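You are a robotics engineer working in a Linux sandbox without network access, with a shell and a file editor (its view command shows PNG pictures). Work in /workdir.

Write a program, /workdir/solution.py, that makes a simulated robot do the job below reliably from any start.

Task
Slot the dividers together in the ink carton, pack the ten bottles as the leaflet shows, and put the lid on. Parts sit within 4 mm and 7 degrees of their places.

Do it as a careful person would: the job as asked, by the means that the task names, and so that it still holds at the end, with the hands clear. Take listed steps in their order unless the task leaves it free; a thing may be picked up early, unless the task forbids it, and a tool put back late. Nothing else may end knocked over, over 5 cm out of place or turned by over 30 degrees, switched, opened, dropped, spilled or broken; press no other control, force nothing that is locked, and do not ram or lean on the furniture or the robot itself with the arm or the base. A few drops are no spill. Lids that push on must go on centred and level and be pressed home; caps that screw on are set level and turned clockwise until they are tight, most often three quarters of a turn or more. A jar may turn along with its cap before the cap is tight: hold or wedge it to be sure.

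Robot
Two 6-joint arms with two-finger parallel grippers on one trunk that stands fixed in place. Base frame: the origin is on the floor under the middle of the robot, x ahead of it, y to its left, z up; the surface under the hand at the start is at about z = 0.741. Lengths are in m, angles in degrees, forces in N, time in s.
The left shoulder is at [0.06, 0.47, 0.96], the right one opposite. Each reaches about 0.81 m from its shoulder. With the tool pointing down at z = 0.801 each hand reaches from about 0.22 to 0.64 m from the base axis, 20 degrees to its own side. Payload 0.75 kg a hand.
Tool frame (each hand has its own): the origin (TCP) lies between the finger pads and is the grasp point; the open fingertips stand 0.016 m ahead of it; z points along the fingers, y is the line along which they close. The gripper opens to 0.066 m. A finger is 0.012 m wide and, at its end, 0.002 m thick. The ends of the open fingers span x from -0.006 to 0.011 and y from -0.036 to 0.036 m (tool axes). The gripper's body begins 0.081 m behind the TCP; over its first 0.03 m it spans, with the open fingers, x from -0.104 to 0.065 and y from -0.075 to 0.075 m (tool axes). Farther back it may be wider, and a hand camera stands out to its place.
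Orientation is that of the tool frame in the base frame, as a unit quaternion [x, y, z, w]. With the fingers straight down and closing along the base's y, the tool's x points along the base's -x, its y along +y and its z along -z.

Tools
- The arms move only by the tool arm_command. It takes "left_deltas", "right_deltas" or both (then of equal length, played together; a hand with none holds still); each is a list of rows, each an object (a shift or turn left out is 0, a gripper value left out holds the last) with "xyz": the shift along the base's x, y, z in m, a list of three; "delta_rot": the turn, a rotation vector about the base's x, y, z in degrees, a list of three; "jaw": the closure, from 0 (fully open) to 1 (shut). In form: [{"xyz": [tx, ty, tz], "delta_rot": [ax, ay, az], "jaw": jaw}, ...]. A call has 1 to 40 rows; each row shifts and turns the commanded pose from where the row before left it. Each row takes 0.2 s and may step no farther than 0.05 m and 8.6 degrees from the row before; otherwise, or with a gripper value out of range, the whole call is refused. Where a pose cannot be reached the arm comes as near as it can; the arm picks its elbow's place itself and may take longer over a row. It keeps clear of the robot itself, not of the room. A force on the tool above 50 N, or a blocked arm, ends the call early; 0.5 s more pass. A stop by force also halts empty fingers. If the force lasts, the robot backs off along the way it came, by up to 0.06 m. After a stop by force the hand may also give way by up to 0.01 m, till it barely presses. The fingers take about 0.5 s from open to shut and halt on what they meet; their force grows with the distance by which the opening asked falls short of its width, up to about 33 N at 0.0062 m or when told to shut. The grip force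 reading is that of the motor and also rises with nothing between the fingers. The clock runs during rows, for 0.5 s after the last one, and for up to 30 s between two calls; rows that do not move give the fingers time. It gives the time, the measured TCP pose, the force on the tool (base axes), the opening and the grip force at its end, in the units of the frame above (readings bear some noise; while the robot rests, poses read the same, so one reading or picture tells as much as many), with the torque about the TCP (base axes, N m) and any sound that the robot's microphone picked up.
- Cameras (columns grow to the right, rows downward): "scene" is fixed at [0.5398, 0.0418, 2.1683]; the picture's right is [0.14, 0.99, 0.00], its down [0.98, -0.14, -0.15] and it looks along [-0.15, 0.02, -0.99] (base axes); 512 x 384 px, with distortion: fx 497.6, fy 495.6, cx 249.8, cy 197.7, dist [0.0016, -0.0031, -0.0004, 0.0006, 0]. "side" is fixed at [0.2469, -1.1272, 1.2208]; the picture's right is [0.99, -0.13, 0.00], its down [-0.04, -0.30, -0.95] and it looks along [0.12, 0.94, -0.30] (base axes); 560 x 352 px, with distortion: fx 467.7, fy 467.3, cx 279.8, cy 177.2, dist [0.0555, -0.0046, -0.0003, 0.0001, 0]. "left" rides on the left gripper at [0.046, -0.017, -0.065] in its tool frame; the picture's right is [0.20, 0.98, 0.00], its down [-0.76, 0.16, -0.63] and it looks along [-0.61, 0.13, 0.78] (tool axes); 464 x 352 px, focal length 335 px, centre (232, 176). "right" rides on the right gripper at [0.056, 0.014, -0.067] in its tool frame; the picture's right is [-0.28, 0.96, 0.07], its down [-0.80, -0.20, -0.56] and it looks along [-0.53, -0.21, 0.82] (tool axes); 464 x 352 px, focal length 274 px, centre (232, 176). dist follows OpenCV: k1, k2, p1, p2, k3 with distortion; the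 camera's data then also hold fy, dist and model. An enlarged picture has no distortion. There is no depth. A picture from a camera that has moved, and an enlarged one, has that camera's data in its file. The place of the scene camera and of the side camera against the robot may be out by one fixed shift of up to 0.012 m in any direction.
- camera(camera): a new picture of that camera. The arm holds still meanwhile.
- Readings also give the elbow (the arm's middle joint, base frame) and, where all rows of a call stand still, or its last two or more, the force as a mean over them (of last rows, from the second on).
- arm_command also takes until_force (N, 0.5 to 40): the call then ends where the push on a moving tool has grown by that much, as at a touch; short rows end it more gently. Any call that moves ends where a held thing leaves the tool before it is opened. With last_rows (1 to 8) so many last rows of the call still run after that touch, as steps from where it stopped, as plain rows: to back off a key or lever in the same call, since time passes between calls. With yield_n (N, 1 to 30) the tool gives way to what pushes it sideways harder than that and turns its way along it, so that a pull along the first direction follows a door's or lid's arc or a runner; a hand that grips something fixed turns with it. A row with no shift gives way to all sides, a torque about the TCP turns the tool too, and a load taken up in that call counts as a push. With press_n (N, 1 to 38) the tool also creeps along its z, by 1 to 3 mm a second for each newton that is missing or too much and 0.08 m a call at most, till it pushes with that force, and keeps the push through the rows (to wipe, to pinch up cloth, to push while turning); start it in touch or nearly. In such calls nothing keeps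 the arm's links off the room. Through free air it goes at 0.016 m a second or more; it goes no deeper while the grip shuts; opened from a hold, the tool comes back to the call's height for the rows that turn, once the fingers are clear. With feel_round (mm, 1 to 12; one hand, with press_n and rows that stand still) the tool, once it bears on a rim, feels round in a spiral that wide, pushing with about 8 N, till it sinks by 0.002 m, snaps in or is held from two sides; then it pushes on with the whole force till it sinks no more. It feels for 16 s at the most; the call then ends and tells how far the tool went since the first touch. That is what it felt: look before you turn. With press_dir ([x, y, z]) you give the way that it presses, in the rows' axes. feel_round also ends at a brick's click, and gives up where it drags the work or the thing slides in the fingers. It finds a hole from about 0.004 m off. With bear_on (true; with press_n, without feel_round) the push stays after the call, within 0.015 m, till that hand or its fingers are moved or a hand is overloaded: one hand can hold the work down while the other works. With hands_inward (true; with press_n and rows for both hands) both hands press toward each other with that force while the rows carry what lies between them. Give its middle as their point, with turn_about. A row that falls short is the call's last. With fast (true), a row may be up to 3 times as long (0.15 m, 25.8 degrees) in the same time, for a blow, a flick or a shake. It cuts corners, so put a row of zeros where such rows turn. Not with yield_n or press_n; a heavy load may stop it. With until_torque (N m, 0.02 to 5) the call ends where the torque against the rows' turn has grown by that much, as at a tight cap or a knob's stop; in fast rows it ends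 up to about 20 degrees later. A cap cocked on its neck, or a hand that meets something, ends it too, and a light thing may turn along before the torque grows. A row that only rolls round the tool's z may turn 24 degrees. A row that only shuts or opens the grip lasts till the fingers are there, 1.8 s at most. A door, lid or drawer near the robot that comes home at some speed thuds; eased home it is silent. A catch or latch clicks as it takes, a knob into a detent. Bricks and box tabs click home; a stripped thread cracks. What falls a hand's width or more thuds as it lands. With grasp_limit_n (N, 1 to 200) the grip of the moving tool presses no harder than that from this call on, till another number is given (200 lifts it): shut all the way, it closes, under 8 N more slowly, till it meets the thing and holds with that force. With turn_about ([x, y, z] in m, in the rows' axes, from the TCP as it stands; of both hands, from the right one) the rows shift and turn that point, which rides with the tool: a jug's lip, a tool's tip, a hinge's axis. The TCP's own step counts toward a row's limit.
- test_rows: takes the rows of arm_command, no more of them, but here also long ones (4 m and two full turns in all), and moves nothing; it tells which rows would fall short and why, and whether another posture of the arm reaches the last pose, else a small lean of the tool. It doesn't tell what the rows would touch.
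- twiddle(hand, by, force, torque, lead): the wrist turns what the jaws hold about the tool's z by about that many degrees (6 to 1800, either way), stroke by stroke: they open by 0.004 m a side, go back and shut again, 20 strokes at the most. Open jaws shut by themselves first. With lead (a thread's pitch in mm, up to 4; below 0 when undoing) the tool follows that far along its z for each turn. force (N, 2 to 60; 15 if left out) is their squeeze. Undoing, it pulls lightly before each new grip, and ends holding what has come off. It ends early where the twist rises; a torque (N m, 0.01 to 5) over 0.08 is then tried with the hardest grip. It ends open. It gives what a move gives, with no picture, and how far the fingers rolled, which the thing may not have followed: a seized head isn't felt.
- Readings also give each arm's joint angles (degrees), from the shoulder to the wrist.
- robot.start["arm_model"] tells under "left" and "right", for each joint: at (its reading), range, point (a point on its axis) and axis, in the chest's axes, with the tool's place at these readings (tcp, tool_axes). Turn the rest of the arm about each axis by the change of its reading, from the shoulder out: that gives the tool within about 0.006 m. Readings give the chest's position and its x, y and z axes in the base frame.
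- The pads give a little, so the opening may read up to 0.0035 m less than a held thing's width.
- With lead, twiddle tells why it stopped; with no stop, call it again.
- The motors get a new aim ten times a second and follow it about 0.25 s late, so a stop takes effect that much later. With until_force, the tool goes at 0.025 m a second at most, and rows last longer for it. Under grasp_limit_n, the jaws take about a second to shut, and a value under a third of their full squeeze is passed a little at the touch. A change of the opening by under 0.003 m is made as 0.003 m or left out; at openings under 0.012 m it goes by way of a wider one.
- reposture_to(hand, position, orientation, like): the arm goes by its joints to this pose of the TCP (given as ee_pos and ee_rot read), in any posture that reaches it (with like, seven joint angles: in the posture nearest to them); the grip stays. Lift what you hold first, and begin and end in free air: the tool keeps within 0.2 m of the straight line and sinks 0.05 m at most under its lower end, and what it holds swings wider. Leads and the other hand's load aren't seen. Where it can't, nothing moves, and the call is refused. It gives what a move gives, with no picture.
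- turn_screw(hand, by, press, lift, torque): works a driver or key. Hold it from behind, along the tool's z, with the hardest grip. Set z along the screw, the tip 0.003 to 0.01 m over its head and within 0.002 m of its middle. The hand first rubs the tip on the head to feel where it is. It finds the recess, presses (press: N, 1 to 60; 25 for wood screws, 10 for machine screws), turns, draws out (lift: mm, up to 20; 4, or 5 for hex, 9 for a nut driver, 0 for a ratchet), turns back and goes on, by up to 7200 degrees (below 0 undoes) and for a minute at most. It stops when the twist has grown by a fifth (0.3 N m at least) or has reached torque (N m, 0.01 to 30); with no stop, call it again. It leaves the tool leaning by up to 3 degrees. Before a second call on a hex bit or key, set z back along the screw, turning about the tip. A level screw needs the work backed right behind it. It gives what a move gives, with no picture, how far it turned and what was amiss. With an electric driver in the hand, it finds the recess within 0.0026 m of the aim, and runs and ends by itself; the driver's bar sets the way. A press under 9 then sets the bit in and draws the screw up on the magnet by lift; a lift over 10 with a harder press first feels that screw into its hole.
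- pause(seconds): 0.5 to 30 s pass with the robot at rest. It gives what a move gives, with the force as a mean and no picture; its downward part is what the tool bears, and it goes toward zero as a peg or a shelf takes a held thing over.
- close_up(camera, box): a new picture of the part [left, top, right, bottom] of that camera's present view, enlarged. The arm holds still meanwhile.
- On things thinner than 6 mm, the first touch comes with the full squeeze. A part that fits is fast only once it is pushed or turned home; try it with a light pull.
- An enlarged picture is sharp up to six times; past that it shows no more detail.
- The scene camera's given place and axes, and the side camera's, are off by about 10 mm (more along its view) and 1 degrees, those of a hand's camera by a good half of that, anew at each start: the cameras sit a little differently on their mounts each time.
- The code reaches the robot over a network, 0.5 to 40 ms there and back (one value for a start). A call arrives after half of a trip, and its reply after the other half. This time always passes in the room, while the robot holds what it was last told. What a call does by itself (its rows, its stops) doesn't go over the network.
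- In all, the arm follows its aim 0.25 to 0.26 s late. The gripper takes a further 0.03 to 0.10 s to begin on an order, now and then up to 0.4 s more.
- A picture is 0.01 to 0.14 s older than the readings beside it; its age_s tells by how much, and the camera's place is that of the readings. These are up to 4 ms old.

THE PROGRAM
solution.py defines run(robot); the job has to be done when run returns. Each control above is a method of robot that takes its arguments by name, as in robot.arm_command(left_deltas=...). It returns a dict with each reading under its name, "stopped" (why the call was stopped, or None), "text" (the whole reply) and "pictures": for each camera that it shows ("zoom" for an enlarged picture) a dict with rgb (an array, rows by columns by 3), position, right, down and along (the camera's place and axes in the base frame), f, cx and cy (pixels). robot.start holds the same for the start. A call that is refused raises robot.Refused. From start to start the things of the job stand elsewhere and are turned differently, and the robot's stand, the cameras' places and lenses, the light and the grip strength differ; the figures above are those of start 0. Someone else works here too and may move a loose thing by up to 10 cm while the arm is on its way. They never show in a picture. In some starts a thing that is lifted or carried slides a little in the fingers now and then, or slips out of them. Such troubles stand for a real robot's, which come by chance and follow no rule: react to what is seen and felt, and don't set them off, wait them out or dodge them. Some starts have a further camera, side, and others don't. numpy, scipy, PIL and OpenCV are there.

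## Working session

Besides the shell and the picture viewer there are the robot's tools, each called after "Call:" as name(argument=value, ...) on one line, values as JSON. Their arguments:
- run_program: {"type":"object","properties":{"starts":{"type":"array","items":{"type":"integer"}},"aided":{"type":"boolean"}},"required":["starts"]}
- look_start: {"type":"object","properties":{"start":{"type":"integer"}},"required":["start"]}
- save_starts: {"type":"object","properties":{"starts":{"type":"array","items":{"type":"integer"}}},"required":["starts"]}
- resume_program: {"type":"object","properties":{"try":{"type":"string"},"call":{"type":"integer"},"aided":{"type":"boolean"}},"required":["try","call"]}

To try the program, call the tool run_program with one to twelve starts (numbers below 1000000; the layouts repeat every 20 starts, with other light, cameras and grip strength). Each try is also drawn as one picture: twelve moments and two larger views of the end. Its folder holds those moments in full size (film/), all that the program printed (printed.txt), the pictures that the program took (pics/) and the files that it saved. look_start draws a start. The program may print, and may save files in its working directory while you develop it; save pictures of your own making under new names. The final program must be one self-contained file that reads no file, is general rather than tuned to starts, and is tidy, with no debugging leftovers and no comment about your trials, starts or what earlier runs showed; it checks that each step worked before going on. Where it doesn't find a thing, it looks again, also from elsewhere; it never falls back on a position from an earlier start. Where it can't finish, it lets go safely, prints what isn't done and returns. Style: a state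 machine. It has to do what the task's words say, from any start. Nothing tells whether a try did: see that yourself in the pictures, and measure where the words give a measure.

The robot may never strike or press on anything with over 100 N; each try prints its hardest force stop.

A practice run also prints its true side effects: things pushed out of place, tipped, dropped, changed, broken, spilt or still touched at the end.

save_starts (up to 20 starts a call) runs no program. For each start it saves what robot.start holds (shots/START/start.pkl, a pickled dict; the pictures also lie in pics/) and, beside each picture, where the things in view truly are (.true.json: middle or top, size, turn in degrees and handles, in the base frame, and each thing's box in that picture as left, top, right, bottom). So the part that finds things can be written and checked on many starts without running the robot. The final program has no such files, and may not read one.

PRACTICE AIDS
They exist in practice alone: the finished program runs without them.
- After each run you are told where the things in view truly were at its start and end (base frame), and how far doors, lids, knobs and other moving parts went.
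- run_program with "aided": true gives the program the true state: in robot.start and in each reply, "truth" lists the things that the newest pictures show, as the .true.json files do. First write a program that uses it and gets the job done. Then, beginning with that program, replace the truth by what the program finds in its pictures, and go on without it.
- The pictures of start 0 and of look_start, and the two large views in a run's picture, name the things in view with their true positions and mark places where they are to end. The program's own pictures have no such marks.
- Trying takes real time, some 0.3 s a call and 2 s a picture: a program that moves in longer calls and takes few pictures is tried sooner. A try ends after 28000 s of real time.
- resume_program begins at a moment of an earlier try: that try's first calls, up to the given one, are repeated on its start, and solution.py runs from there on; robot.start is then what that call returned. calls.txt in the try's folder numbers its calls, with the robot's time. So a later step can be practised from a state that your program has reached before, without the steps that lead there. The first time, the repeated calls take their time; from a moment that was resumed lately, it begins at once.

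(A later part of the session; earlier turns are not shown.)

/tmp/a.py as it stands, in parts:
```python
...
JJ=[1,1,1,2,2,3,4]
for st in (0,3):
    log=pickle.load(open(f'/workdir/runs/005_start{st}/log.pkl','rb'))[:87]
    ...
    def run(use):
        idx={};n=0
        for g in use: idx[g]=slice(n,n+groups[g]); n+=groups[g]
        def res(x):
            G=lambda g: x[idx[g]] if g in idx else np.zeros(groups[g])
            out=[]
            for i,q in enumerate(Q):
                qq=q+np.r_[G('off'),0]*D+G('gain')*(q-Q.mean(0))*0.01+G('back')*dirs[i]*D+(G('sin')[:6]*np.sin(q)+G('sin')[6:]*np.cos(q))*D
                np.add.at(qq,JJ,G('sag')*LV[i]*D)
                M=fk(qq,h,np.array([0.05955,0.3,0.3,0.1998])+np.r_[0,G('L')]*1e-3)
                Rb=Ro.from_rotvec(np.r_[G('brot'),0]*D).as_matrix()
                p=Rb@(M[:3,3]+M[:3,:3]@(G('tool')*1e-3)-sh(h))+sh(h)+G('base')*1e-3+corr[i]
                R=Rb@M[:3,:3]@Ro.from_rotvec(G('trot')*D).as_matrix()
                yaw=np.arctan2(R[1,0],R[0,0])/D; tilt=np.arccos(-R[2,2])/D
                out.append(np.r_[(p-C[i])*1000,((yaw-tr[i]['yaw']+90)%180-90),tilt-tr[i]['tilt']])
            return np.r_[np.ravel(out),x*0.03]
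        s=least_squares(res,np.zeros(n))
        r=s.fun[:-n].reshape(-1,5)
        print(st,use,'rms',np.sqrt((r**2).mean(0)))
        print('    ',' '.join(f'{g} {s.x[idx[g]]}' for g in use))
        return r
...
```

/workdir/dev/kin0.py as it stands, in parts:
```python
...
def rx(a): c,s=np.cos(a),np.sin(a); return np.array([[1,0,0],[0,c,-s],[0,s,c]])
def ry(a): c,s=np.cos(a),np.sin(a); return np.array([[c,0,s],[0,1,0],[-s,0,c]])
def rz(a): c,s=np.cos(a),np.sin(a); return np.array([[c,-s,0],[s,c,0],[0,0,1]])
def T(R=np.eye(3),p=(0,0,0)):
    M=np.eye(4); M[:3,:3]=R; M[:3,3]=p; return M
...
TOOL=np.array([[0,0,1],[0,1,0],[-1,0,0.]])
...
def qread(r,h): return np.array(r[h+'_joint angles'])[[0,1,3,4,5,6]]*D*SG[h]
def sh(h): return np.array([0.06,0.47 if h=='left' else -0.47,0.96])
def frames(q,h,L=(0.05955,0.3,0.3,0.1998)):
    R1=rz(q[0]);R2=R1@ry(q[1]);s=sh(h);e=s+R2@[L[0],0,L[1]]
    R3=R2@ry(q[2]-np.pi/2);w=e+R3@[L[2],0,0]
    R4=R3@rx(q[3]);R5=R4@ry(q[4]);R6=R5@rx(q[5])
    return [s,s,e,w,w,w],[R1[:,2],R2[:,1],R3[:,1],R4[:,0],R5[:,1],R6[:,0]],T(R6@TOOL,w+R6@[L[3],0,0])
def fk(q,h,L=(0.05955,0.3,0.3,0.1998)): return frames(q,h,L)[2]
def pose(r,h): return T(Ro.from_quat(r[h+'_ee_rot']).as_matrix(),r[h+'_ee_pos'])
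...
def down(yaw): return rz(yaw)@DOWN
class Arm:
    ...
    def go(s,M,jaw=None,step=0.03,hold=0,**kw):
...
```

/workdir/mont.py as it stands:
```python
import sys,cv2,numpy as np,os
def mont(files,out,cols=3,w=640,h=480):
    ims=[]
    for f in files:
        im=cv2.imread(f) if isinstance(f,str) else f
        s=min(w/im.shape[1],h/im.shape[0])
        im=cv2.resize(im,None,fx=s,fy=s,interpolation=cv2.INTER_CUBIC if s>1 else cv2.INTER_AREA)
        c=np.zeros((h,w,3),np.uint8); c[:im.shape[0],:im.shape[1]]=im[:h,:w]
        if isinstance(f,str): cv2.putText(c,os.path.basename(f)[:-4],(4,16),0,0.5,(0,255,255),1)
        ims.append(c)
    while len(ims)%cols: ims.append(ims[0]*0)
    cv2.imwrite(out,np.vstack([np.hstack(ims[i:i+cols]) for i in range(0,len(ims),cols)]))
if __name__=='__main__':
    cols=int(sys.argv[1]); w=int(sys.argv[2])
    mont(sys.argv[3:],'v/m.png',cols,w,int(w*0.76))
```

```bash
cd /workdir && sed -i '$d' /tmp/a.py && sed -i '$d' /tmp/a.py && sed -i 's/for st in (0,3)/for st in (3,)/; s/s=least_squares(res,np.zeros(n))/s=least_squares(res,np.zeros(n)); s=least_squares(res,s.x,loss="cauchy",f_scale=1.0)/; s/np.sqrt((r\*\*2).mean(0))/np.sqrt((np.delete(r,[47,52],0)**2).mean(0))/' /tmp/a.py && cat >> /tmp/a.py <<'E'
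    run(b+['base']);run(b+['base','brot']); r=run(b+['sag','base']); run(b+['sag','base','back']); run(b+['sag','base','gain']);run(b+['sag','base','brot']);run(b+['sag','base','sin'])
    for k in range(3): print(' '.join('%.1f'%v for v in r[:,k]))
    print(Q[[47,52]]/D)
E
python3 /tmp/a.py
```

```text
3 ['tool', 'trot', 'off', 'base'] rms [0.32 0.31 0.42 0.27 0.3 ]
     tool [-6.99  0.24 32.61] trot [-0.02 -1.47 -2.23] off [-0.38  0.04 -0.19  1.29  2.1 ] base [ 6.38 -0.94 -1.27]
3 ['tool', 'trot', 'off', 'base', 'brot'] rms [0.3  0.31 0.32 0.28 0.29]
     tool [-7.    0.24 32.64] trot [-0.02 -1.44 -2.22] off [-0.38 -0.18 -0.2   1.3   2.11] base [ 6.36 -0.93 -1.33] brot [0.16 0.19]
3 ['tool', 'trot', 'off', 'sag', 'base'] rms [0.32 0.3  0.42 0.27 0.3 ]
     tool [-6.98  0.24 32.12] trot [-0.02 -1.48 -2.22] off [-0.37 -0.59  0.42  1.28  2.1 ] sag [-0.13  2.21  0.86 -2.1  -1.12 -0.65  0.77] base [ 6.33 -0.93 -1.76]
3 ['tool', 'trot', 'off', 'sag', 'base', 'back'] rms [0.32 0.3  0.41 0.27 0.3 ]
     tool [-6.98  0.23 32.05] trot [-0.02 -1.49 -2.22] off [-0.37 -0.57  0.29  1.28  2.11] sag [-0.12  2.19  0.84 -1.71 -1.14 -0.95  0.72] base [ 6.31 -0.91 -1.79] back [-0.    0.    0.01 -0.01  0.    0.01]
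3 ['tool', 'trot', 'off', 'sag', 'base', 'gain'] rms [0.31 0.31 0.42 0.27 0.3 ]
     tool [-6.99  0.26 32.64] trot [-0.02 -1.46 -2.22] off [-0.37 -0.73  0.58  1.25  2.06] sag [-0.17  2.7   0.83 -2.64 -1.03 -3.    1.51] base [ 6.2  -0.82 -1.21] gain [-0.05 -0.01 -0.02 -0.89  0.09 -0.  ]
3 ['tool', 'trot', 'off', 'sag', 'base', 'brot'] rms [0.3  0.31 0.32 0.28 0.29]
     tool [-7.    0.25 31.89] trot [-0.02 -1.46 -2.21] off [-0.37 -0.52  0.47  1.29  2.14] sag [-0.07  1.2   0.59 -2.39 -1.05 -1.14  0.36] base [ 6.33 -0.95 -2.16] brot [0.17 0.19]
3 ['tool', 'trot', 'off', 'sag', 'base', 'sin'] rms [0.31 0.3  0.42 0.27 0.3 ]
     tool [-7.    0.26 32.65] trot [-0.02 -1.46 -2.22] off [-0.38 -0.91  0.94  1.11  1.75] sag [-0.02  3.31  0.77 -3.91 -0.88 -2.24  1.68] base [ 6.2  -0.81 -1.25] sin [-0.02 -0.05 -0.01 -0.37  0.35  0.01 -0.02 -0.01  0.02  0.18  0.    0.01]
-0.5 -0.0 -0.0 -0.3 -0.5 0.4 -0.2 0.2 0.4 0.0 -0.6 0.0 -0.1 -0.3 -0.5 -0.3 0.2 -0.0 -0.3 0.3 -0.2 -0.1 0.2 0.2 0.1 -0.3 -0.0 0.3 0.5 -0.0 0.3 -0.3 0.5 0.4 -0.2 -0.3 0.1 0.1 -0.2 -0.5 0.4 0.5 0.5 0.5 -0.3 0.3 0.3 0.2 0.2 -0.6 0.1 -0.3 2.4 -0.0 0.2 -0.7 -0.4 -0.0 0.3 -0.5 0.4 -0.8 -0.4 -0.3 -0.2 0.3 0.3 0.3 0.1 -0.2 0.1 0.3 0.3 0.2 -0.2 -0.1 -0.4 -0.3 0.3 0.3 -0.1 -0.2 -0.2 -0.0 0.4 -0.1 0.2
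-0.1 -0.3 0.3 -0.3 -0.0 -0.2 0.2 -0.1 0.4 -0.2 0.2 -0.1 0.5 0.1 -0.4 0.1 0.1 0.5 -0.4 0.2 -0.0 0.1 -0.1 -0.1 -0.3 0.2 -0.0 -0.3 0.5 0.1 -0.3 -0.2 0.2 -0.1 0.5 0.1 -0.2 -0.2 -0.2 0.6 0.1 0.1 -0.1 -0.0 0.7 -0.3 0.3 -1.2 0.9 0.0 -0.2 0.2 -5.4 -0.5 -0.3 0.3 -0.5 -0.4 -0.6 -0.2 -0.2 0.6 -0.0 0.5 0.1 -0.2 -0.0 -0.4 0.4 -0.3 0.7 -0.2 0.3 0.1 -0.3 0.1 0.1 0.0 0.1 0.1 -0.1 0.3 0.3 -0.2 -0.2 0.1 -0.1
0.3 0.3 -0.2 0.4 0.4 0.2 -0.5 0.1 0.3 0.1 -0.3 0.0 0.1 -0.0 -0.1 0.6 -0.1 0.6 0.4 0.3 0.1 0.4 -0.4 -0.2 0.2 -0.6 -0.6 0.6 0.2 -0.9 -0.0 0.1 0.2 0.2 -0.4 -0.5 -0.3 0.4 -0.1 0.2 -0.7 -0.6 -0.3 -0.5 -0.1 0.5 -0.1 -0.2 0.3 0.2 0.7 -0.0 16.5 0.2 -0.1 0.4 -0.3 0.1 1.2 0.5 -1.1 -0.3 -0.5 -0.2 0.1 0.4 -0.2 0.3 0.0 0.3 -0.6 0.4 -0.3 -0.1 -0.1 -0.9 -0.1 0.5 -0.3 0.3 -0.3 0.4 0.1 -0.2 -0.2 -1.2 -0.3
[[-78.6  60.3  15.5   6.2  76.2 153. ]
 [-64.3  55.5  16.8   9.1  83.  111.6]]
```

```bash
cd /workdir && cat >> dev/kin0.py <<'E'
def ik(M,h):
    w=M[:3,3]-0.1998*M[:3,2]-sh(h); q1=np.arctan2(w[1],w[0]); r=np.hypot(w[0],w[1]); d=np.hypot(r,w[2])
    a=np.hypot(0.05955,0.3); b=0.3; k=np.arctan2(0.05955,0.3)
    if d>a+b: return None
    al=np.arccos((a*a+d*d-b*b)/(2*a*d)); be=np.arccos((a*a+b*b-d*d)/(2*a*b))
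    q2=np.pi/2-np.arctan2(w[2],r)-al-k; q3=np.pi-be+k
    R=(rz(q1)@ry(q2+q3-np.pi/2)).T@M[:3,:3]@TOOL.T
    q5=np.arccos(np.clip(R[0,0],-1,1)); q4=np.arctan2(R[1,0],-R[2,0]); q6=np.arctan2(R[0,1],R[0,2])
    return np.array([q1,q2,q3,q4,q5,q6])
E
cat > solution.py <<'E'
import sys,pickle; sys.path.insert(0,'/workdir/dev')
from kin0 import *
def run(robot):
    A=Arm(robot,'left'); B=Arm(robot,'right')
    tr=robot.start['truth']; rng=np.random.default_rng(0); log=[]
    B.go(T(down(0),[0.3,-0.40,1.0]))
    for X in (A,B):
        if X is A:
            t=[t for t in tr if t['name']=='long divider'][0]
            yaw=((t['yaw']+180)%180-180)*D; jaw=0.5
        else:
            bs=[t for t in tr if t['name']=='ink bottle']
            t=min(bs,key=lambda t:abs(np.linalg.norm(np.array(t['centre'][:2])-sh('right')[:2])-0.38)); yaw=0.3; jaw=0
        p=np.array(t['centre']); p[2]=t['foot_top_z'][1]-(0.024 if X is A else 0.05)
        X.go(T(down(yaw),p+[0,0,0.10]),jaw=jaw)
        X.go(T(down(yaw),p),step=0.01)
        r=X.go(X.cmd,jaw=1,hold=3)
        X.go(T(down(yaw),p+[0,0,0.16]),step=0.01); robot.camera(camera=X.h)
        robot.camera(camera='side'); robot.camera(camera='scene')
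        n=0
        while n<45:
            az=rng.uniform(-65,10)*D*(1 if X is A else -1); rr=rng.uniform(0.25,0.58)
            p=sh(X.h)+[rr*np.cos(az),rr*np.sin(az),rng.uniform(-0.01,0.08)]
            if p[0]>0.47: continue
            R=rz(az)@ry(-rng.uniform(-15,25)*D)@rx(rng.uniform(-15,15)*D)@down(rng.uniform(-85,85)*D)
            q=ik(T(R,p),X.h)
            if q is None or q[2]<35*D: continue
            r=X.go(T(R,p),step=0.04,hold=2); n+=1
            log.append((X.h,{k:v for k,v in r.items() if k!='pictures'},X.cmd.copy()))
        X.go(T(down(0),sh(X.h)+[0.3,0,0.04]))
    pickle.dump(log,open('log.pkl','wb'))
E
```

```text
(no output)
```

Call:
run_program(starts=[0,22,47,113], aided=true)

```text
start 0: the program ran to its end; ended at 275 s after 107 calls; force stops 0; side effects: ic long is still touched; ic ink is still touched; picture: runs/006_start0/film.png
truly, at the start (base frame, m): ink carton middle [0.364, 0.111, 0.773], turned 127.0 degrees; long divider middle [0.363, 0.404, 0.778], turned 99.0 degrees; short divider middle [0.223, 0.381, 0.778], turned 99.0 degrees; short divider middle [0.254, 0.407, 0.778], turned 100.0 degrees; short divider middle [0.293, 0.392, 0.778], turned 99.0 degrees; short divider middle [0.328, 0.398, 0.778], turned 99.0 degrees; ink bottle middle [0.543, 0.066, 0.784], turned -74.0 degrees; ink bottle middle [0.256, -0.331, 0.784], turned 19.0 degrees; ink bottle middle [0.332, -0.07, 0.784], turned -104.0 degrees; ink bottle middle [0.424, -0.113, 0.784], turned -79.0 degrees; ink bottle middle [0.53, -0.238, 0.784], turned 69.0 degrees; ink bottle middle [0.437, -0.214, 0.784], turned -76.0 degrees; ink bottle middle [0.534, -0.125, 0.784], turned -100.0 degrees; ink bottle middle [0.355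, -0.122, 0.784], turned -165.0 degrees; ink bottle middle [0.252, -0.251, 0.784], turned -95.0 degrees; ink bottle middle [0.382, -0.339, 0.784], turned -117.0 degrees
truly, at the end (base frame, m): ink carton middle [0.364, 0.111, 0.773], turned 127.0 degrees; long divider middle [0.457, 0.628, 0.962], turned 76.0 degrees; short divider middle [0.22, 0.383, 0.778], turned 99.0 degrees; short divider middle [0.251, 0.409, 0.778], turned 99.0 degrees; short divider middle [0.29, 0.394, 0.778], turned 99.0 degrees; short divider middle [0.326, 0.399, 0.778], turned 99.0 degrees; ink bottle middle [0.543, 0.066, 0.784], turned -74.0 degrees; ink bottle middle [0.256, -0.331, 0.784], turned 19.0 degrees; ink bottle middle [0.332, -0.07, 0.784], turned -104.0 degrees; ink bottle middle [0.424, -0.113, 0.784], turned -79.0 degrees; ink bottle middle [0.53, -0.238, 0.784], turned 69.0 degrees; ink bottle middle [0.437, -0.214, 0.784], turned -76.0 degrees; ink bottle middle [0.534, -0.125, 0.784], turned -100.0 degrees; ink bottle middle [0.355, -0.122, 0.784], turned -165.0 degrees; ink bottle middle [0.252, -0.251, 0.784], turned -95.0 degrees; ink bottle middle [0.374, -0.507, 0.996], turned 56.0 degrees

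start 22: the program ran to its end; ended at 274 s after 107 calls; force stops 0; side effects: ic long is still touched; ic ink is still touched; picture: runs/006_start22/film.png
truly, at the start (base frame, m): ink carton middle [0.409, 0.069, 0.774], turned -111.0 degrees; long divider middle [0.37, 0.396, 0.779], turned 113.0 degrees; short divider middle [0.238, 0.34, 0.779], turned 112.0 degrees; short divider middle [0.271, 0.354, 0.779], turned 113.0 degrees; short divider middle [0.304, 0.368, 0.779], turned 113.0 degrees; short divider middle [0.337, 0.382, 0.779], turned 113.0 degrees; ink bottle middle [0.412, -0.17, 0.785], turned -10.0 degrees; ink bottle middle [0.475, -0.305, 0.785], turned -176.0 degrees; ink bottle middle [0.267, -0.402, 0.785], turned 58.0 degrees; ink bottle middle [0.252, -0.115, 0.785], turned -37.0 degrees; ink bottle middle [0.249, 0.149, 0.785], turned 111.0 degrees; ink bottle middle [0.349, -0.146, 0.785], turned 51.0 degrees; ink bottle middle [0.494, -0.051, 0.785], turned 115.0 degrees; ink bottle middle [0.3, 0.047, 0.785], turned 96.0 degrees; ink bottle middle [0.291, -0.258, 0.785], turned 119.0 degrees; ink bottle middle [0.221, 0.032, 0.785], turned -168.0 degrees
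truly, at the end (base frame, m): ink carton middle [0.409, 0.069, 0.774], turned -111.0 degrees; long divider middle [0.454, 0.616, 0.967], turned 78.0 degrees; short divider middle [0.23, 0.338, 0.779], turned 112.0 degrees; short divider middle [0.263, 0.353, 0.779], turned 113.0 degrees; short divider middle [0.296, 0.367, 0.779], turned 113.0 degrees; short divider middle [0.329, 0.381, 0.779], turned 113.0 degrees; ink bottle middle [0.412, -0.17, 0.785], turned -10.0 degrees; ink bottle middle [0.475, -0.305, 0.785], turned -176.0 degrees; ink bottle middle [0.267, -0.402, 0.785], turned 58.0 degrees; ink bottle middle [0.371, -0.512, 0.994], turned 147.0 degrees; ink bottle middle [0.249, 0.149, 0.785], turned 111.0 degrees; ink bottle middle [0.349, -0.146, 0.785], turned 51.0 degrees; ink bottle middle [0.494, -0.051, 0.785], turned 115.0 degrees; ink bottle middle [0.3, 0.047, 0.785], turned 96.0 degrees; ink bottle middle [0.291, -0.258, 0.785], turned 119.0 degrees; ink bottle middle [0.221, 0.032, 0.785], turned -168.0 degrees

start 47: the program ran to its end; ended at 273 s after 107 calls; force stops 0; side effects: ic long is still touched; ic ink is still touched; picture: runs/006_start47/film.png
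truly, at the start (base frame, m): ink carton middle [0.384, 0.141, 0.779], turned -176.0 degrees; long divider middle [0.392, 0.364, 0.784], turned 95.0 degrees; short divider middle [0.253, 0.353, 0.784], turned -85.0 degrees; short divider middle [0.288, 0.356, 0.784], turned 95.0 degrees; short divider middle [0.323, 0.359, 0.784], turned 95.0 degrees; short divider middle [0.358, 0.361, 0.784], turned 95.0 degrees; ink bottle middle [0.601, -0.27, 0.79], turned 102.0 degrees; ink bottle middle [0.472, 0.0, 0.79], turned -147.0 degrees; ink bottle middle [0.472, 0.065, 0.79], turned -117.0 degrees; ink bottle middle [0.321, -0.075, 0.79], turned 113.0 degrees; ink bottle middle [0.453, -0.174, 0.79], turned -71.0 degrees; ink bottle middle [0.42, -0.086, 0.79], turned -148.0 degrees; ink bottle middle [0.448, -0.339, 0.79], turned -113.0 degrees; ink bottle middle [0.426, -0.46, 0.79], turned -124.0 degrees; ink bottle middle [0.33, -0.295, 0.79], turned -139.0 degrees; ink bottle middle [0.573, -0.164, 0.79], turned -62.0 degrees
truly, at the end (base frame, m): ink carton middle [0.384, 0.141, 0.779], turned -176.0 degrees; long divider middle [0.452, 0.62, 0.964], turned 76.0 degrees; short divider middle [0.244, 0.355, 0.784], turned -86.0 degrees; short divider middle [0.279, 0.357, 0.784], turned 94.0 degrees; short divider middle [0.314, 0.36, 0.784], turned 94.0 degrees; short divider middle [0.349, 0.362, 0.784], turned 94.0 degrees; ink bottle middle [0.601, -0.27, 0.79], turned 102.0 degrees; ink bottle middle [0.472, 0.0, 0.79], turned -147.0 degrees; ink bottle middle [0.472, 0.065, 0.79], turned -117.0 degrees; ink bottle middle [0.321, -0.075, 0.79], turned 113.0 degrees; ink bottle middle [0.453, -0.174, 0.79], turned -71.0 degrees; ink bottle middle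 [0.42, -0.086, 0.79], turned -148.0 degrees; ink bottle middle [0.448, -0.339, 0.79], turned -113.0 degrees; ink bottle middle [0.384, -0.516, 1.008], turned 49.0 degrees; ink bottle middle [0.33, -0.295, 0.79], turned -139.0 degrees; ink bottle middle [0.573, -0.164, 0.79], turned -62.0 degrees

start 113: the program ran to its end; ended at 275 s after 107 calls; force stops 0; side effects: ic long is still touched; ic ink is still touched; picture: runs/006_start113/film.png
truly, at the start (base frame, m): ink carton middle [0.392, 0.036, 0.78], turned -97.0 degrees; long divider middle [0.337, 0.302, 0.785], turned 78.0 degrees; short divider middle [0.197, 0.332, 0.785], turned 78.0 degrees; short divider middle [0.232, 0.325, 0.785], turned 78.0 degrees; short divider middle [0.267, 0.317, 0.785], turned 78.0 degrees; short divider middle [0.302, 0.31, 0.785], turned 78.0 degrees; ink bottle middle [0.351, -0.208, 0.791], turned 98.0 degrees; ink bottle middle [0.366, -0.4, 0.791], turned -11.0 degrees; ink bottle middle [0.54, -0.043, 0.791], turned -41.0 degrees; ink bottle middle [0.436, -0.159, 0.791], turned 4.0 degrees; ink bottle middle [0.463, -0.324, 0.791], turned 136.0 degrees; ink bottle middle [0.287, -0.267, 0.791], turned -45.0 degrees; ink bottle middle [0.407, -0.246, 0.791], turned -79.0 degrees; ink bottle middle [0.264, -0.008, 0.791], turned 32.0 degrees; ink bottle middle [0.455, -0.556, 0.791], turned 171.0 degrees; ink bottle middle [0.532, -0.204, 0.791], turned -142.0 degrees
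truly, at the end (base frame, m): ink carton middle [0.392, 0.036, 0.78], turned -97.0 degrees; long divider middle [0.453, 0.624, 0.966], turned 78.0 degrees; short divider middle [0.189, 0.333, 0.785], turned 79.0 degrees; short divider middle [0.224, 0.326, 0.785], turned 79.0 degrees; short divider middle [0.26, 0.319, 0.785], turned 79.0 degrees; short divider middle [0.295, 0.312, 0.785], turned 79.0 degrees; ink bottle middle [0.38, -0.533, 0.985], turned -89.0 degrees; ink bottle middle [0.366, -0.4, 0.791], turned -11.0 degrees; ink bottle middle [0.54, -0.043, 0.791], turned -41.0 degrees; ink bottle middle [0.436, -0.159, 0.791], turned 4.0 degrees; ink bottle middle [0.463, -0.324, 0.791], turned 136.0 degrees; ink bottle middle [0.287, -0.267, 0.791], turned -45.0 degrees; ink bottle middle [0.407, -0.246, 0.791], turned -79.0 degrees; ink bottle middle [0.264, -0.008, 0.791], turned 32.0 degrees; ink bottle middle [0.455, -0.556, 0.791], turned 171.0 degrees; ink bottle middle [0.532, -0.204, 0.791], turned -142.0 degrees
```

```bash
cd /workdir && cat > /tmp/a.py <<'E'
import sys; sys.path.insert(0,'/workdir/dev')
from kin0 import *
from scipy.optimize import least_squares
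import pickle,glob
np.set_printoptions(precision=2,suppress=True,linewidth=200)
def levers(q,h):
    P,A,M=frames(q,h); g=np.array([0,0,-1.])
    u=P[2]-P[1]; f=P[3]-P[2]; t=M[:3,3]-P[3]
    m=lambda j,v: A[j]@np.cross(v,g)
    return np.array([m(1,u),m(1,f),m(1,t),m(2,f),m(2,t),m(3,t),m(4,t)])
JJ=[1,1,1,2,2,3,4]
for fn in sorted(glob.glob('/workdir/runs/006*/log.pkl')):
  for h in ('left','right'):
    log=[(r,c) for hh,r,c in pickle.load(open(fn,'rb')) if hh==h]
    Q=np.array([qread(r,h) for r,c in log]); Pm=[pose(r,h) for r,c in log]
    tr=[min(r['truth'],key=lambda t:np.linalg.norm(np.array(t['centre'])-r[h+'_ee_pos'])) for r,c in log]
    C=np.array([t['centre'] for t in tr]); LV=np.array([levers(q,h) for q in Q])
    corr=np.array([P[:3,3]-fk(q,h)[:3,3] for P,q in zip(Pm,Q)])
    dirs=np.sign(np.diff(Q,axis=0,prepend=Q[:1]))
    QC=np.array([ik(c,h) for r,c in log]); E=(QC-Q)/D
    print(fn[-18:],h,'lag+',np.array([np.median(E[dirs[:,j]>0,j]) for j in range(6)]),'lag-',np.array([np.median(E[dirs[:,j]<0,j]) for j in range(6)]),'sd',np.array([np.std(E[dirs[:,j]<0,j]) for j in range(6)]))
    groups=dict(tool=3,trot=3,off=5,sag=7,gain=6,back=6,base=3,brot=2,L=3,play=2)
    def run(use):
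        idx={};n=0
        for g in use: idx[g]=slice(n,n+groups[g]); n+=groups[g]
        y0=tr[0]['yaw']-np.arctan2(Pm[0][1,0],Pm[0][0,0])/D
        def res(x):
            G=lambda g: x[idx[g]] if g in idx else np.zeros(groups[g])
            out=[]
            Rb=Ro.from_rotvec(np.r_[G('brot'),0]*D).as_matrix(); Rt=Ro.from_rotvec(G('trot')*D).as_matrix()@rz(-y0*D)
            for i,q in enumerate(Q):
                qq=q+np.r_[G('off'),0]*D+G('gain')*(q-Q.mean(0))*0.01+G('back')*dirs[i]*D
                qq[3:5]+=G('play')*np.tanh(LV[i,5:]*100)*D
                np.add.at(qq,JJ,G('sag')*LV[i]*D)
                M=fk(qq,h)
                p=Rb@(M[:3,3]+M[:3,:3]@(G('tool')*1e-3)-sh(h))+sh(h)+G('base')*1e-3+corr[i]
                R=Rb@M[:3,:3]@Rt
                yaw=np.arctan2(R[1,0],R[0,0])/D; tilt=np.arccos(-R[2,2])/D
                out.append(np.r_[(p-C[i])*1000,((yaw-tr[i]['yaw']+90)%180-90),tilt-tr[i]['tilt']])
            return np.r_[np.ravel(out),x*0.03]
        s=least_squares(res,np.zeros(n)); s=least_squares(res,s.x,loss='cauchy')
        r=s.fun[:-n].reshape(-1,5)
        print('   rms',np.sqrt((r**2).mean(0)),' '.join(f'{g} {s.x[idx[g]]}' for g in use))
        return r
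    b=['tool','trot','off','base','brot']
    run(b); run(b+['play']);
E
python3 /tmp/a.py
```

```text
006_start0/log.pkl left lag+ [-0.63  0.32  0.8   0.32 -0.65 -1.85] lag- [-0.78 -1.17  0.04  0.8  -0.88 -0.49] sd [ 9.97  9.16 21.04  8.64  8.12 58.47]
   rms [2.73 2.6  0.37 0.42 0.32] tool [ 3.76 -0.23 12.96] trot [ 0.08  0.93 -2.42] off [-1.06  0.46 -0.29  2.75 -4.46] base [-16.79   0.07  -0.33] brot [ 0.12 -0.31]
   rms [2.75 2.6  0.37 0.41 0.32] tool [ 3.73 -0.22 13.35] trot [ 0.09  0.9  -2.44] off [-1.07  0.45 -0.3   2.78 -4.44] base [-16.77   0.09  -0.03] brot [ 0.12 -0.32] play [0.06 0.01]
006_start0/log.pkl right lag+ [ 1.35  0.16  0.69 -3.02 -1.55 -0.27] lag- [  0.83  -0.98   0.23  -2.16  -0.2  -93.21] sd [12.    7.02 13.77 18.18 16.45 70.21]
   rms [0.31 0.28 0.28 0.28 0.3 ] tool [-0.2   0.02  1.01] trot [ 0.22  1.1  -0.18] off [ 0.22  0.12 -0.05 -0.69 -0.2 ] base [-0.9   0.56 -0.04] brot [-0.11 -0.08]
   rms [0.31 0.28 0.28 0.28 0.3 ] tool [-0.18  0.01  0.9 ] trot [ 0.22  1.1  -0.18] off [ 0.23  0.12 -0.06 -0.69 -0.19] base [-0.89  0.57 -0.21] brot [-0.11 -0.08] play [-0.   -0.02]
6_start113/log.pkl left lag+ [-0.47  0.43  1.05  0.72 -1.21 -2.23] lag- [-0.82 -1.05  0.16  1.11 -1.78 -0.82] sd [10.02  9.05 20.75  8.52  7.98 58.38]
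   rms [0.28 0.3  0.3  0.31 0.3 ] tool [ 1.39 -0.16 13.69] trot [-0.02 -0.46 -1.21] off [-0.57 -0.06  0.31  2.   -1.23] base [-2.44 -1.92  0.41] brot [ 0.1  -0.06]
   rms [0.28 0.3  0.3  0.31 0.3 ] tool [ 1.4  -0.16 13.48] trot [-0.03 -0.45 -1.21] off [-0.57 -0.06  0.31  1.99 -1.23] base [-2.43 -1.93  0.2 ] brot [ 0.1  -0.06] play [-0.02 -0.02]
6_start113/log.pkl right lag+ [ 0.76  0.09  0.08 -2.58 -0.22 -0.12] lag- [  0.25  -0.94  -0.45  -1.1   -0.34 -91.91] sd [14.33  8.21 13.61 18.85 14.81 70.06]
   rms [1.39 1.26 5.44 0.31 0.39] tool [ 2.04  0.03 11.22] trot [ 0.04 -0.15 -1.5 ] off [ 0.13 -0.24 -0.2  -0.55 -0.1 ] base [-1.77  0.82  0.38] brot [0.17 0.4 ]
   rms [1.13 0.99 5.48 0.33 0.45] tool [ 1.78  0.03 12.22] trot [ 0.12 -0.14 -1.56] off [ 0.14 -0.26  0.01 -0.35 -0.32] base [-1.45  0.66  2.21] brot [0.2  0.36] play [0.28 0.17]
06_start22/log.pkl left lag+ [-0.62  0.5   0.61  0.55 -0.62 -1.58] lag- [-0.69 -0.97 -0.37  0.93 -1.08 -0.52] sd [10.    8.91 20.74  8.55  7.75 58.62]
   rms [0.87 0.99 0.4  0.31 0.29] tool [-0.87 -0.02 11.57] trot [-0.02 -1.95 -2.49] off [-0.78 -0.38 -0.18  2.16  2.41] base [ 7.24 -1.16 -1.33] brot [0.31 0.37]
   rms [0.87 0.98 0.4  0.31 0.29] tool [-0.86 -0.03 11.13] trot [-0.02 -1.92 -2.48] off [-0.78 -0.38 -0.18  2.15  2.42] base [ 7.25 -1.18 -1.79] brot [0.31 0.37] play [-0.03 -0.04]
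06_start22/log.pkl right lag+ [ 1.2   0.21  0.4  -2.47 -1.35  0.18] lag- [  0.83  -0.76  -0.22  -2.04  -0.17 -93.21] sd [12.    7.02 13.64 18.1  16.73 70.17]
   rms [0.28 0.32 0.29 0.28 0.29] tool [-2.35  0.13 -1.08] trot [ 0.64  1.17 -2.37] off [ 0.28 -0.07 -0.29 -0.73 -0.46] base [-2.91  0.04 -1.02] brot [-0.05  0.14]
   rms [0.28 0.31 0.29 0.28 0.28] tool [-2.38  0.16 -0.86] trot [ 0.65  1.17 -2.38] off [ 0.27 -0.07 -0.28 -0.73 -0.49] base [-2.92  0.03 -0.7 ] brot [-0.05  0.14] play [0.01 0.03]
06_start47/log.pkl left lag+ [-0.37  0.5   0.56  0.42 -0.72 -1.58] lag- [-0.55 -1.15 -0.02  1.05 -1.38 -0.48] sd [ 9.93  9.04 20.26  8.64  7.85 58.65]
   rms [0.31 0.26 0.3  0.27 0.29] tool [ 2.28 -0.03 13.24] trot [-0.09  0.19 -1.32] off [-0.49 -0.3   0.03  1.6  -1.14] base [-3.58 -1.65  0.31] brot [0.18 0.31]
   rms [0.31 0.26 0.3  0.27 0.29] tool [ 2.28 -0.02 13.32] trot [-0.09  0.19 -1.32] off [-0.49 -0.3   0.03  1.6  -1.14] base [-3.6  -1.65  0.39] brot [0.18 0.31] play [0.   0.01]
06_start47/log.pkl right lag+ [ 0.96  0.04  0.3  -2.42 -0.93  0.05] lag- [  0.62  -0.78  -0.16  -2.23   0.16 -93.31] sd [12.55  7.15 13.47 18.25 16.19 69.93]
   rms [0.29 0.4  0.34 0.35 0.37] tool [ 0.35  0.81 -0.42] trot [ 3.61 -1.81 -3.22] off [-1.05 -0.51 -0.41  3.65  3.38] base [ 9.78 -3.99 -1.49] brot [0.35 0.59]
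   rms [0.3  0.38 0.34 0.35 0.37] tool [ 0.36  0.8  -0.36] trot [ 3.62 -1.81 -3.22] off [-1.05 -0.51 -0.41  3.66  3.38] base [ 9.79 -3.99 -1.4 ] brot [0.36 0.59] play [ 0.03 -0.  ]
```

```bash
cd /workdir && sed -i '$d' /tmp/a.py && cat >> /tmp/a.py <<'E'
    r=run(b)
    if np.abs(r).max()>2:
        rt=np.array([P[:3,:3].T@x[:3] for P,x in zip(Pm,r)])
        for k in (0,2): print(' '.join('%.0f'%v for v in rt[:,k]))
    if 'start0' in fn:
        for i in range(14): print(E[i],(Q[i]/D).round(0),dirs[i],[l for l in log[i][0]['text'].split('\n') if not l.startswith(('left_','right_','chest','time')) and 'allow' not in l])
E
python3 /tmp/a.py | grep -v -e rms -e lag;  python3 mont.py 4 480 runs/006_start{0,47}/pics/0[0-9][1-9]*.png; ls runs/006_start0/pics runs/006_start113/pics | grep png | tr '\n' ' '
```

```text
0 0 0 0 -1 -0 0 -1 0 0 -0 0 -0 -0 0 -0 -1 0 0 0 0 -0 0 -0 -0 -0 0 -1 1 0 -0 -0 -0 -0 -1 1 -20 0 -0 -9 0 0 -0 0 -0
-0 0 0 -0 -0 -0 0 -0 1 -0 -1 1 0 -0 0 -0 -0 -0 -0 -0 -0 -1 -0 0 -0 0 -0 0 -0 -0 0 0 -0 -0 0 0 3 -0 0 3 1 0 0 -0 1
[ 0.16  0.76 -0.31 -0.69 -0.14 -0.06] [-22.   8. 101.   9.  85. -76.] [0. 0. 0. 0. 0. 0.] []
[-0.06 -0.77  1.21  0.47 -0.69 -0.39] [ -8. -11. 112.   9.  89. -14.] [ 1. -1.  1.  1.  1.  1.] []
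[-0.53  0.95 -0.88  0.22  0.09 -0.21] [-44.  14.  92.   4.  84. -28.] [-1.  1. -1. -1. -1. -1.] []
[-0.2  -0.72  0.3   0.39 -0.26 -0.72] [-22. -11. 110.   8.  58. -33.] [ 1. -1.  1.  1. -1. -1.] []
[-0.63  0.33  0.79  1.66 -1.07 -1.29] [-13.  -2. 112.  -1.  57.  32.] [ 1.  1.  1. -1. -1.  1.] []
[-0.79  0.6  -0.36  0.79 -0.61 -0.76] [-35.  10.  92.  -6.  69.  24.] [-1.  1. -1. -1.  1. -1.] []
[ 0.25  0.1   0.23  0.15 -0.23  0.02] [ -4.   2.  99.   9.  92. -54.] [ 1. -1.  1.  1.  1. -1.] []
[-0.63  0.5  -1.08  0.81 -0.03  0.08] [-43.  42.  47. -11.  94.  12.] [-1.  1. -1. -1.  1.  1.] []
[-0.61 -1.42  1.36  0.59 -2.24 -0.44] [  1.  -1. 113. -10.  71.  79.] [ 1. -1.  1.  1. -1.  1.] []
[-0.49  0.67 -0.02  0.91 -0.61 -0.49] [-28.   3.  96.  11.  89.  16.] [-1.  1. -1.  1.  1. -1.] []
[-0.78  0.5  -0.6   1.04  0.27 -0.85] [-62.  18.  72.  13.  89.  -6.] [-1.  1. -1.  1. -1. -1.] []
[ 0.33 -1.55  0.8  -0.26 -0.58 -0.02] [-33.   5.  92.  -1.  62. -42.] [ 1. -1.  1. -1. -1. -1.] []
[ 0.07  0.32  0.1   0.25 -0.25 -0.03] [-31.  12.  82.   7.  85. -40.] [ 1.  1. -1.  1.  1.  1.] []
[-1.   -1.17  1.65  1.69 -1.67 -2.27] [ -7. -24. 125.  20.  63.  62.] [ 1. -1.  1.  1. -1.  1.] []
[ 0.43  0.07  0.72 -1.22 -1.98  0.3 ] [ -1.   3. 100.  -7.  93. -60.] [0. 0. 0. 0. 0. 0.] []
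[ 1.75 -0.87  1.47 -1.62 -2.21  2.1 ] [ 17. -27. 125.   7.  70. -27.] [ 1. -1.  1.  1. -1.  1.] []
[ 0.57 -0.31  1.07 -0.31 -2.52 -0.02] [ 50.  -3. 106.  15.  81. -84.] [ 1.  1. -1.  1.  1. -1.] []
[ 0.95 -0.33  0.92 -1.21 -1.47  0.82] [ 55.  25.  65.  -4. 101. -36.] [ 1.  1. -1. -1.  1.  1.] []
[ 0.83 -0.15  0.88 -1.41 -0.95  1.98] [ -5.  -7. 117.   5.  53.  -2.] [-1. -1.  1.  1. -1.  1.] []
[ 0.94  0.43  0.69 -1.5  -2.12  1.73] [ 52. -17. 129. -10.  63. -69.] [ 1. -1.  1. -1.  1. -1.] []
[ 0.39  0.21  0.14 -0.68 -1.16  0.53] [ 53.  13.  88.   8.  86. -29.] [ 1.  1. -1.  1.  1.  1.] []
[-0.72 -0.89  0.94  0.54 -1.05 -0.45] [ 13. -16. 122.  -3.  69.  81.] [-1. -1.  1. -1. -1.  1.] []
[ 0.39  0.21 -0.33 -0.4  -0.2  -0.  ] [46. 30. 68. 12. 65. 10.] [ 1.  1. -1.  1. -1. -1.] []
[ 0.81 -1.54  1.89 -1.3  -2.22  1.51] [ 15. -12. 117.  -8.  77. -67.] [-1. -1.  1. -1.  1. -1.] []
[ 1.76 -1.02  1.9  -2.83 -2.16  3.62] [ 64. -33. 138. -11.  53. -44.] [ 1. -1.  1. -1. -1.  1.] []
[ 0.19  0.03  0.48 -0.77 -1.33  0.59] [ 45.   8.  86.  17.  76. -25.] [-1.  1. -1.  1.  1.  1.] []
[ 0.27 -1.4   1.25 -1.07 -1.    0.7 ] [24.  1. 98.  3. 91. -8.] [-1. -1.  1. -1.  1.  1.] []
[ 0.53 -1.79  1.5  -1.22 -2.07  0.93] [ 16.  -0. 102.   4.  68. -43.] [-1. -1.  1.  1. -1. -1.] []
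3 3 2 3 3 2 1 1 1 1 0 -0 1 1 -0 0 -0 -1 0 0 -0 0 -0 0 0 -0 -2 1 -1 1 -1 0 -0 -1 -0 -0 -1 1 1 0 1 0 -1 -1 -0
14 14 10 9 11 10 10 11 9 9 8 3 4 5 4 4 3 2 2 4 4 1 0 1 1 1 2 -2 -2 -2 -1 -1 -1 -0 -1 -1 -0 -2 -1 -1 -3 -0 -1 -1 -1
-0 1 -0 -0 0 -0 -0 1 -0 -1 -0 0 0 -0 0 0 0 -0 -0 0 -0 1 -0 0 0 0 0 0 -0 1 -0 0 0 0 0 -0 -0 -0 0 -1 -0 -0 -0 -0 -0
0 -0 0 -0 0 1 -0 0 0 0 -0 -1 0 -0 -0 -0 1 -0 0 -0 0 0 -1 -1 -0 0 1 -1 -0 1 0 0 -0 0 -0 0 -4 -0 -0 -1 0 -0 -0 0 -0
000_left.png 000_right.png 000_scene.png 000_side.png 008_left.png 009_side.png 010_scene.png 080_right.png 081_side.png 082_scene.png 000_left.png 000_right.png 000_scene.png 000_side.png 008_left.png 009_side.png 010_scene.png 080_right.png 081_side.png 082_scene.png 
```

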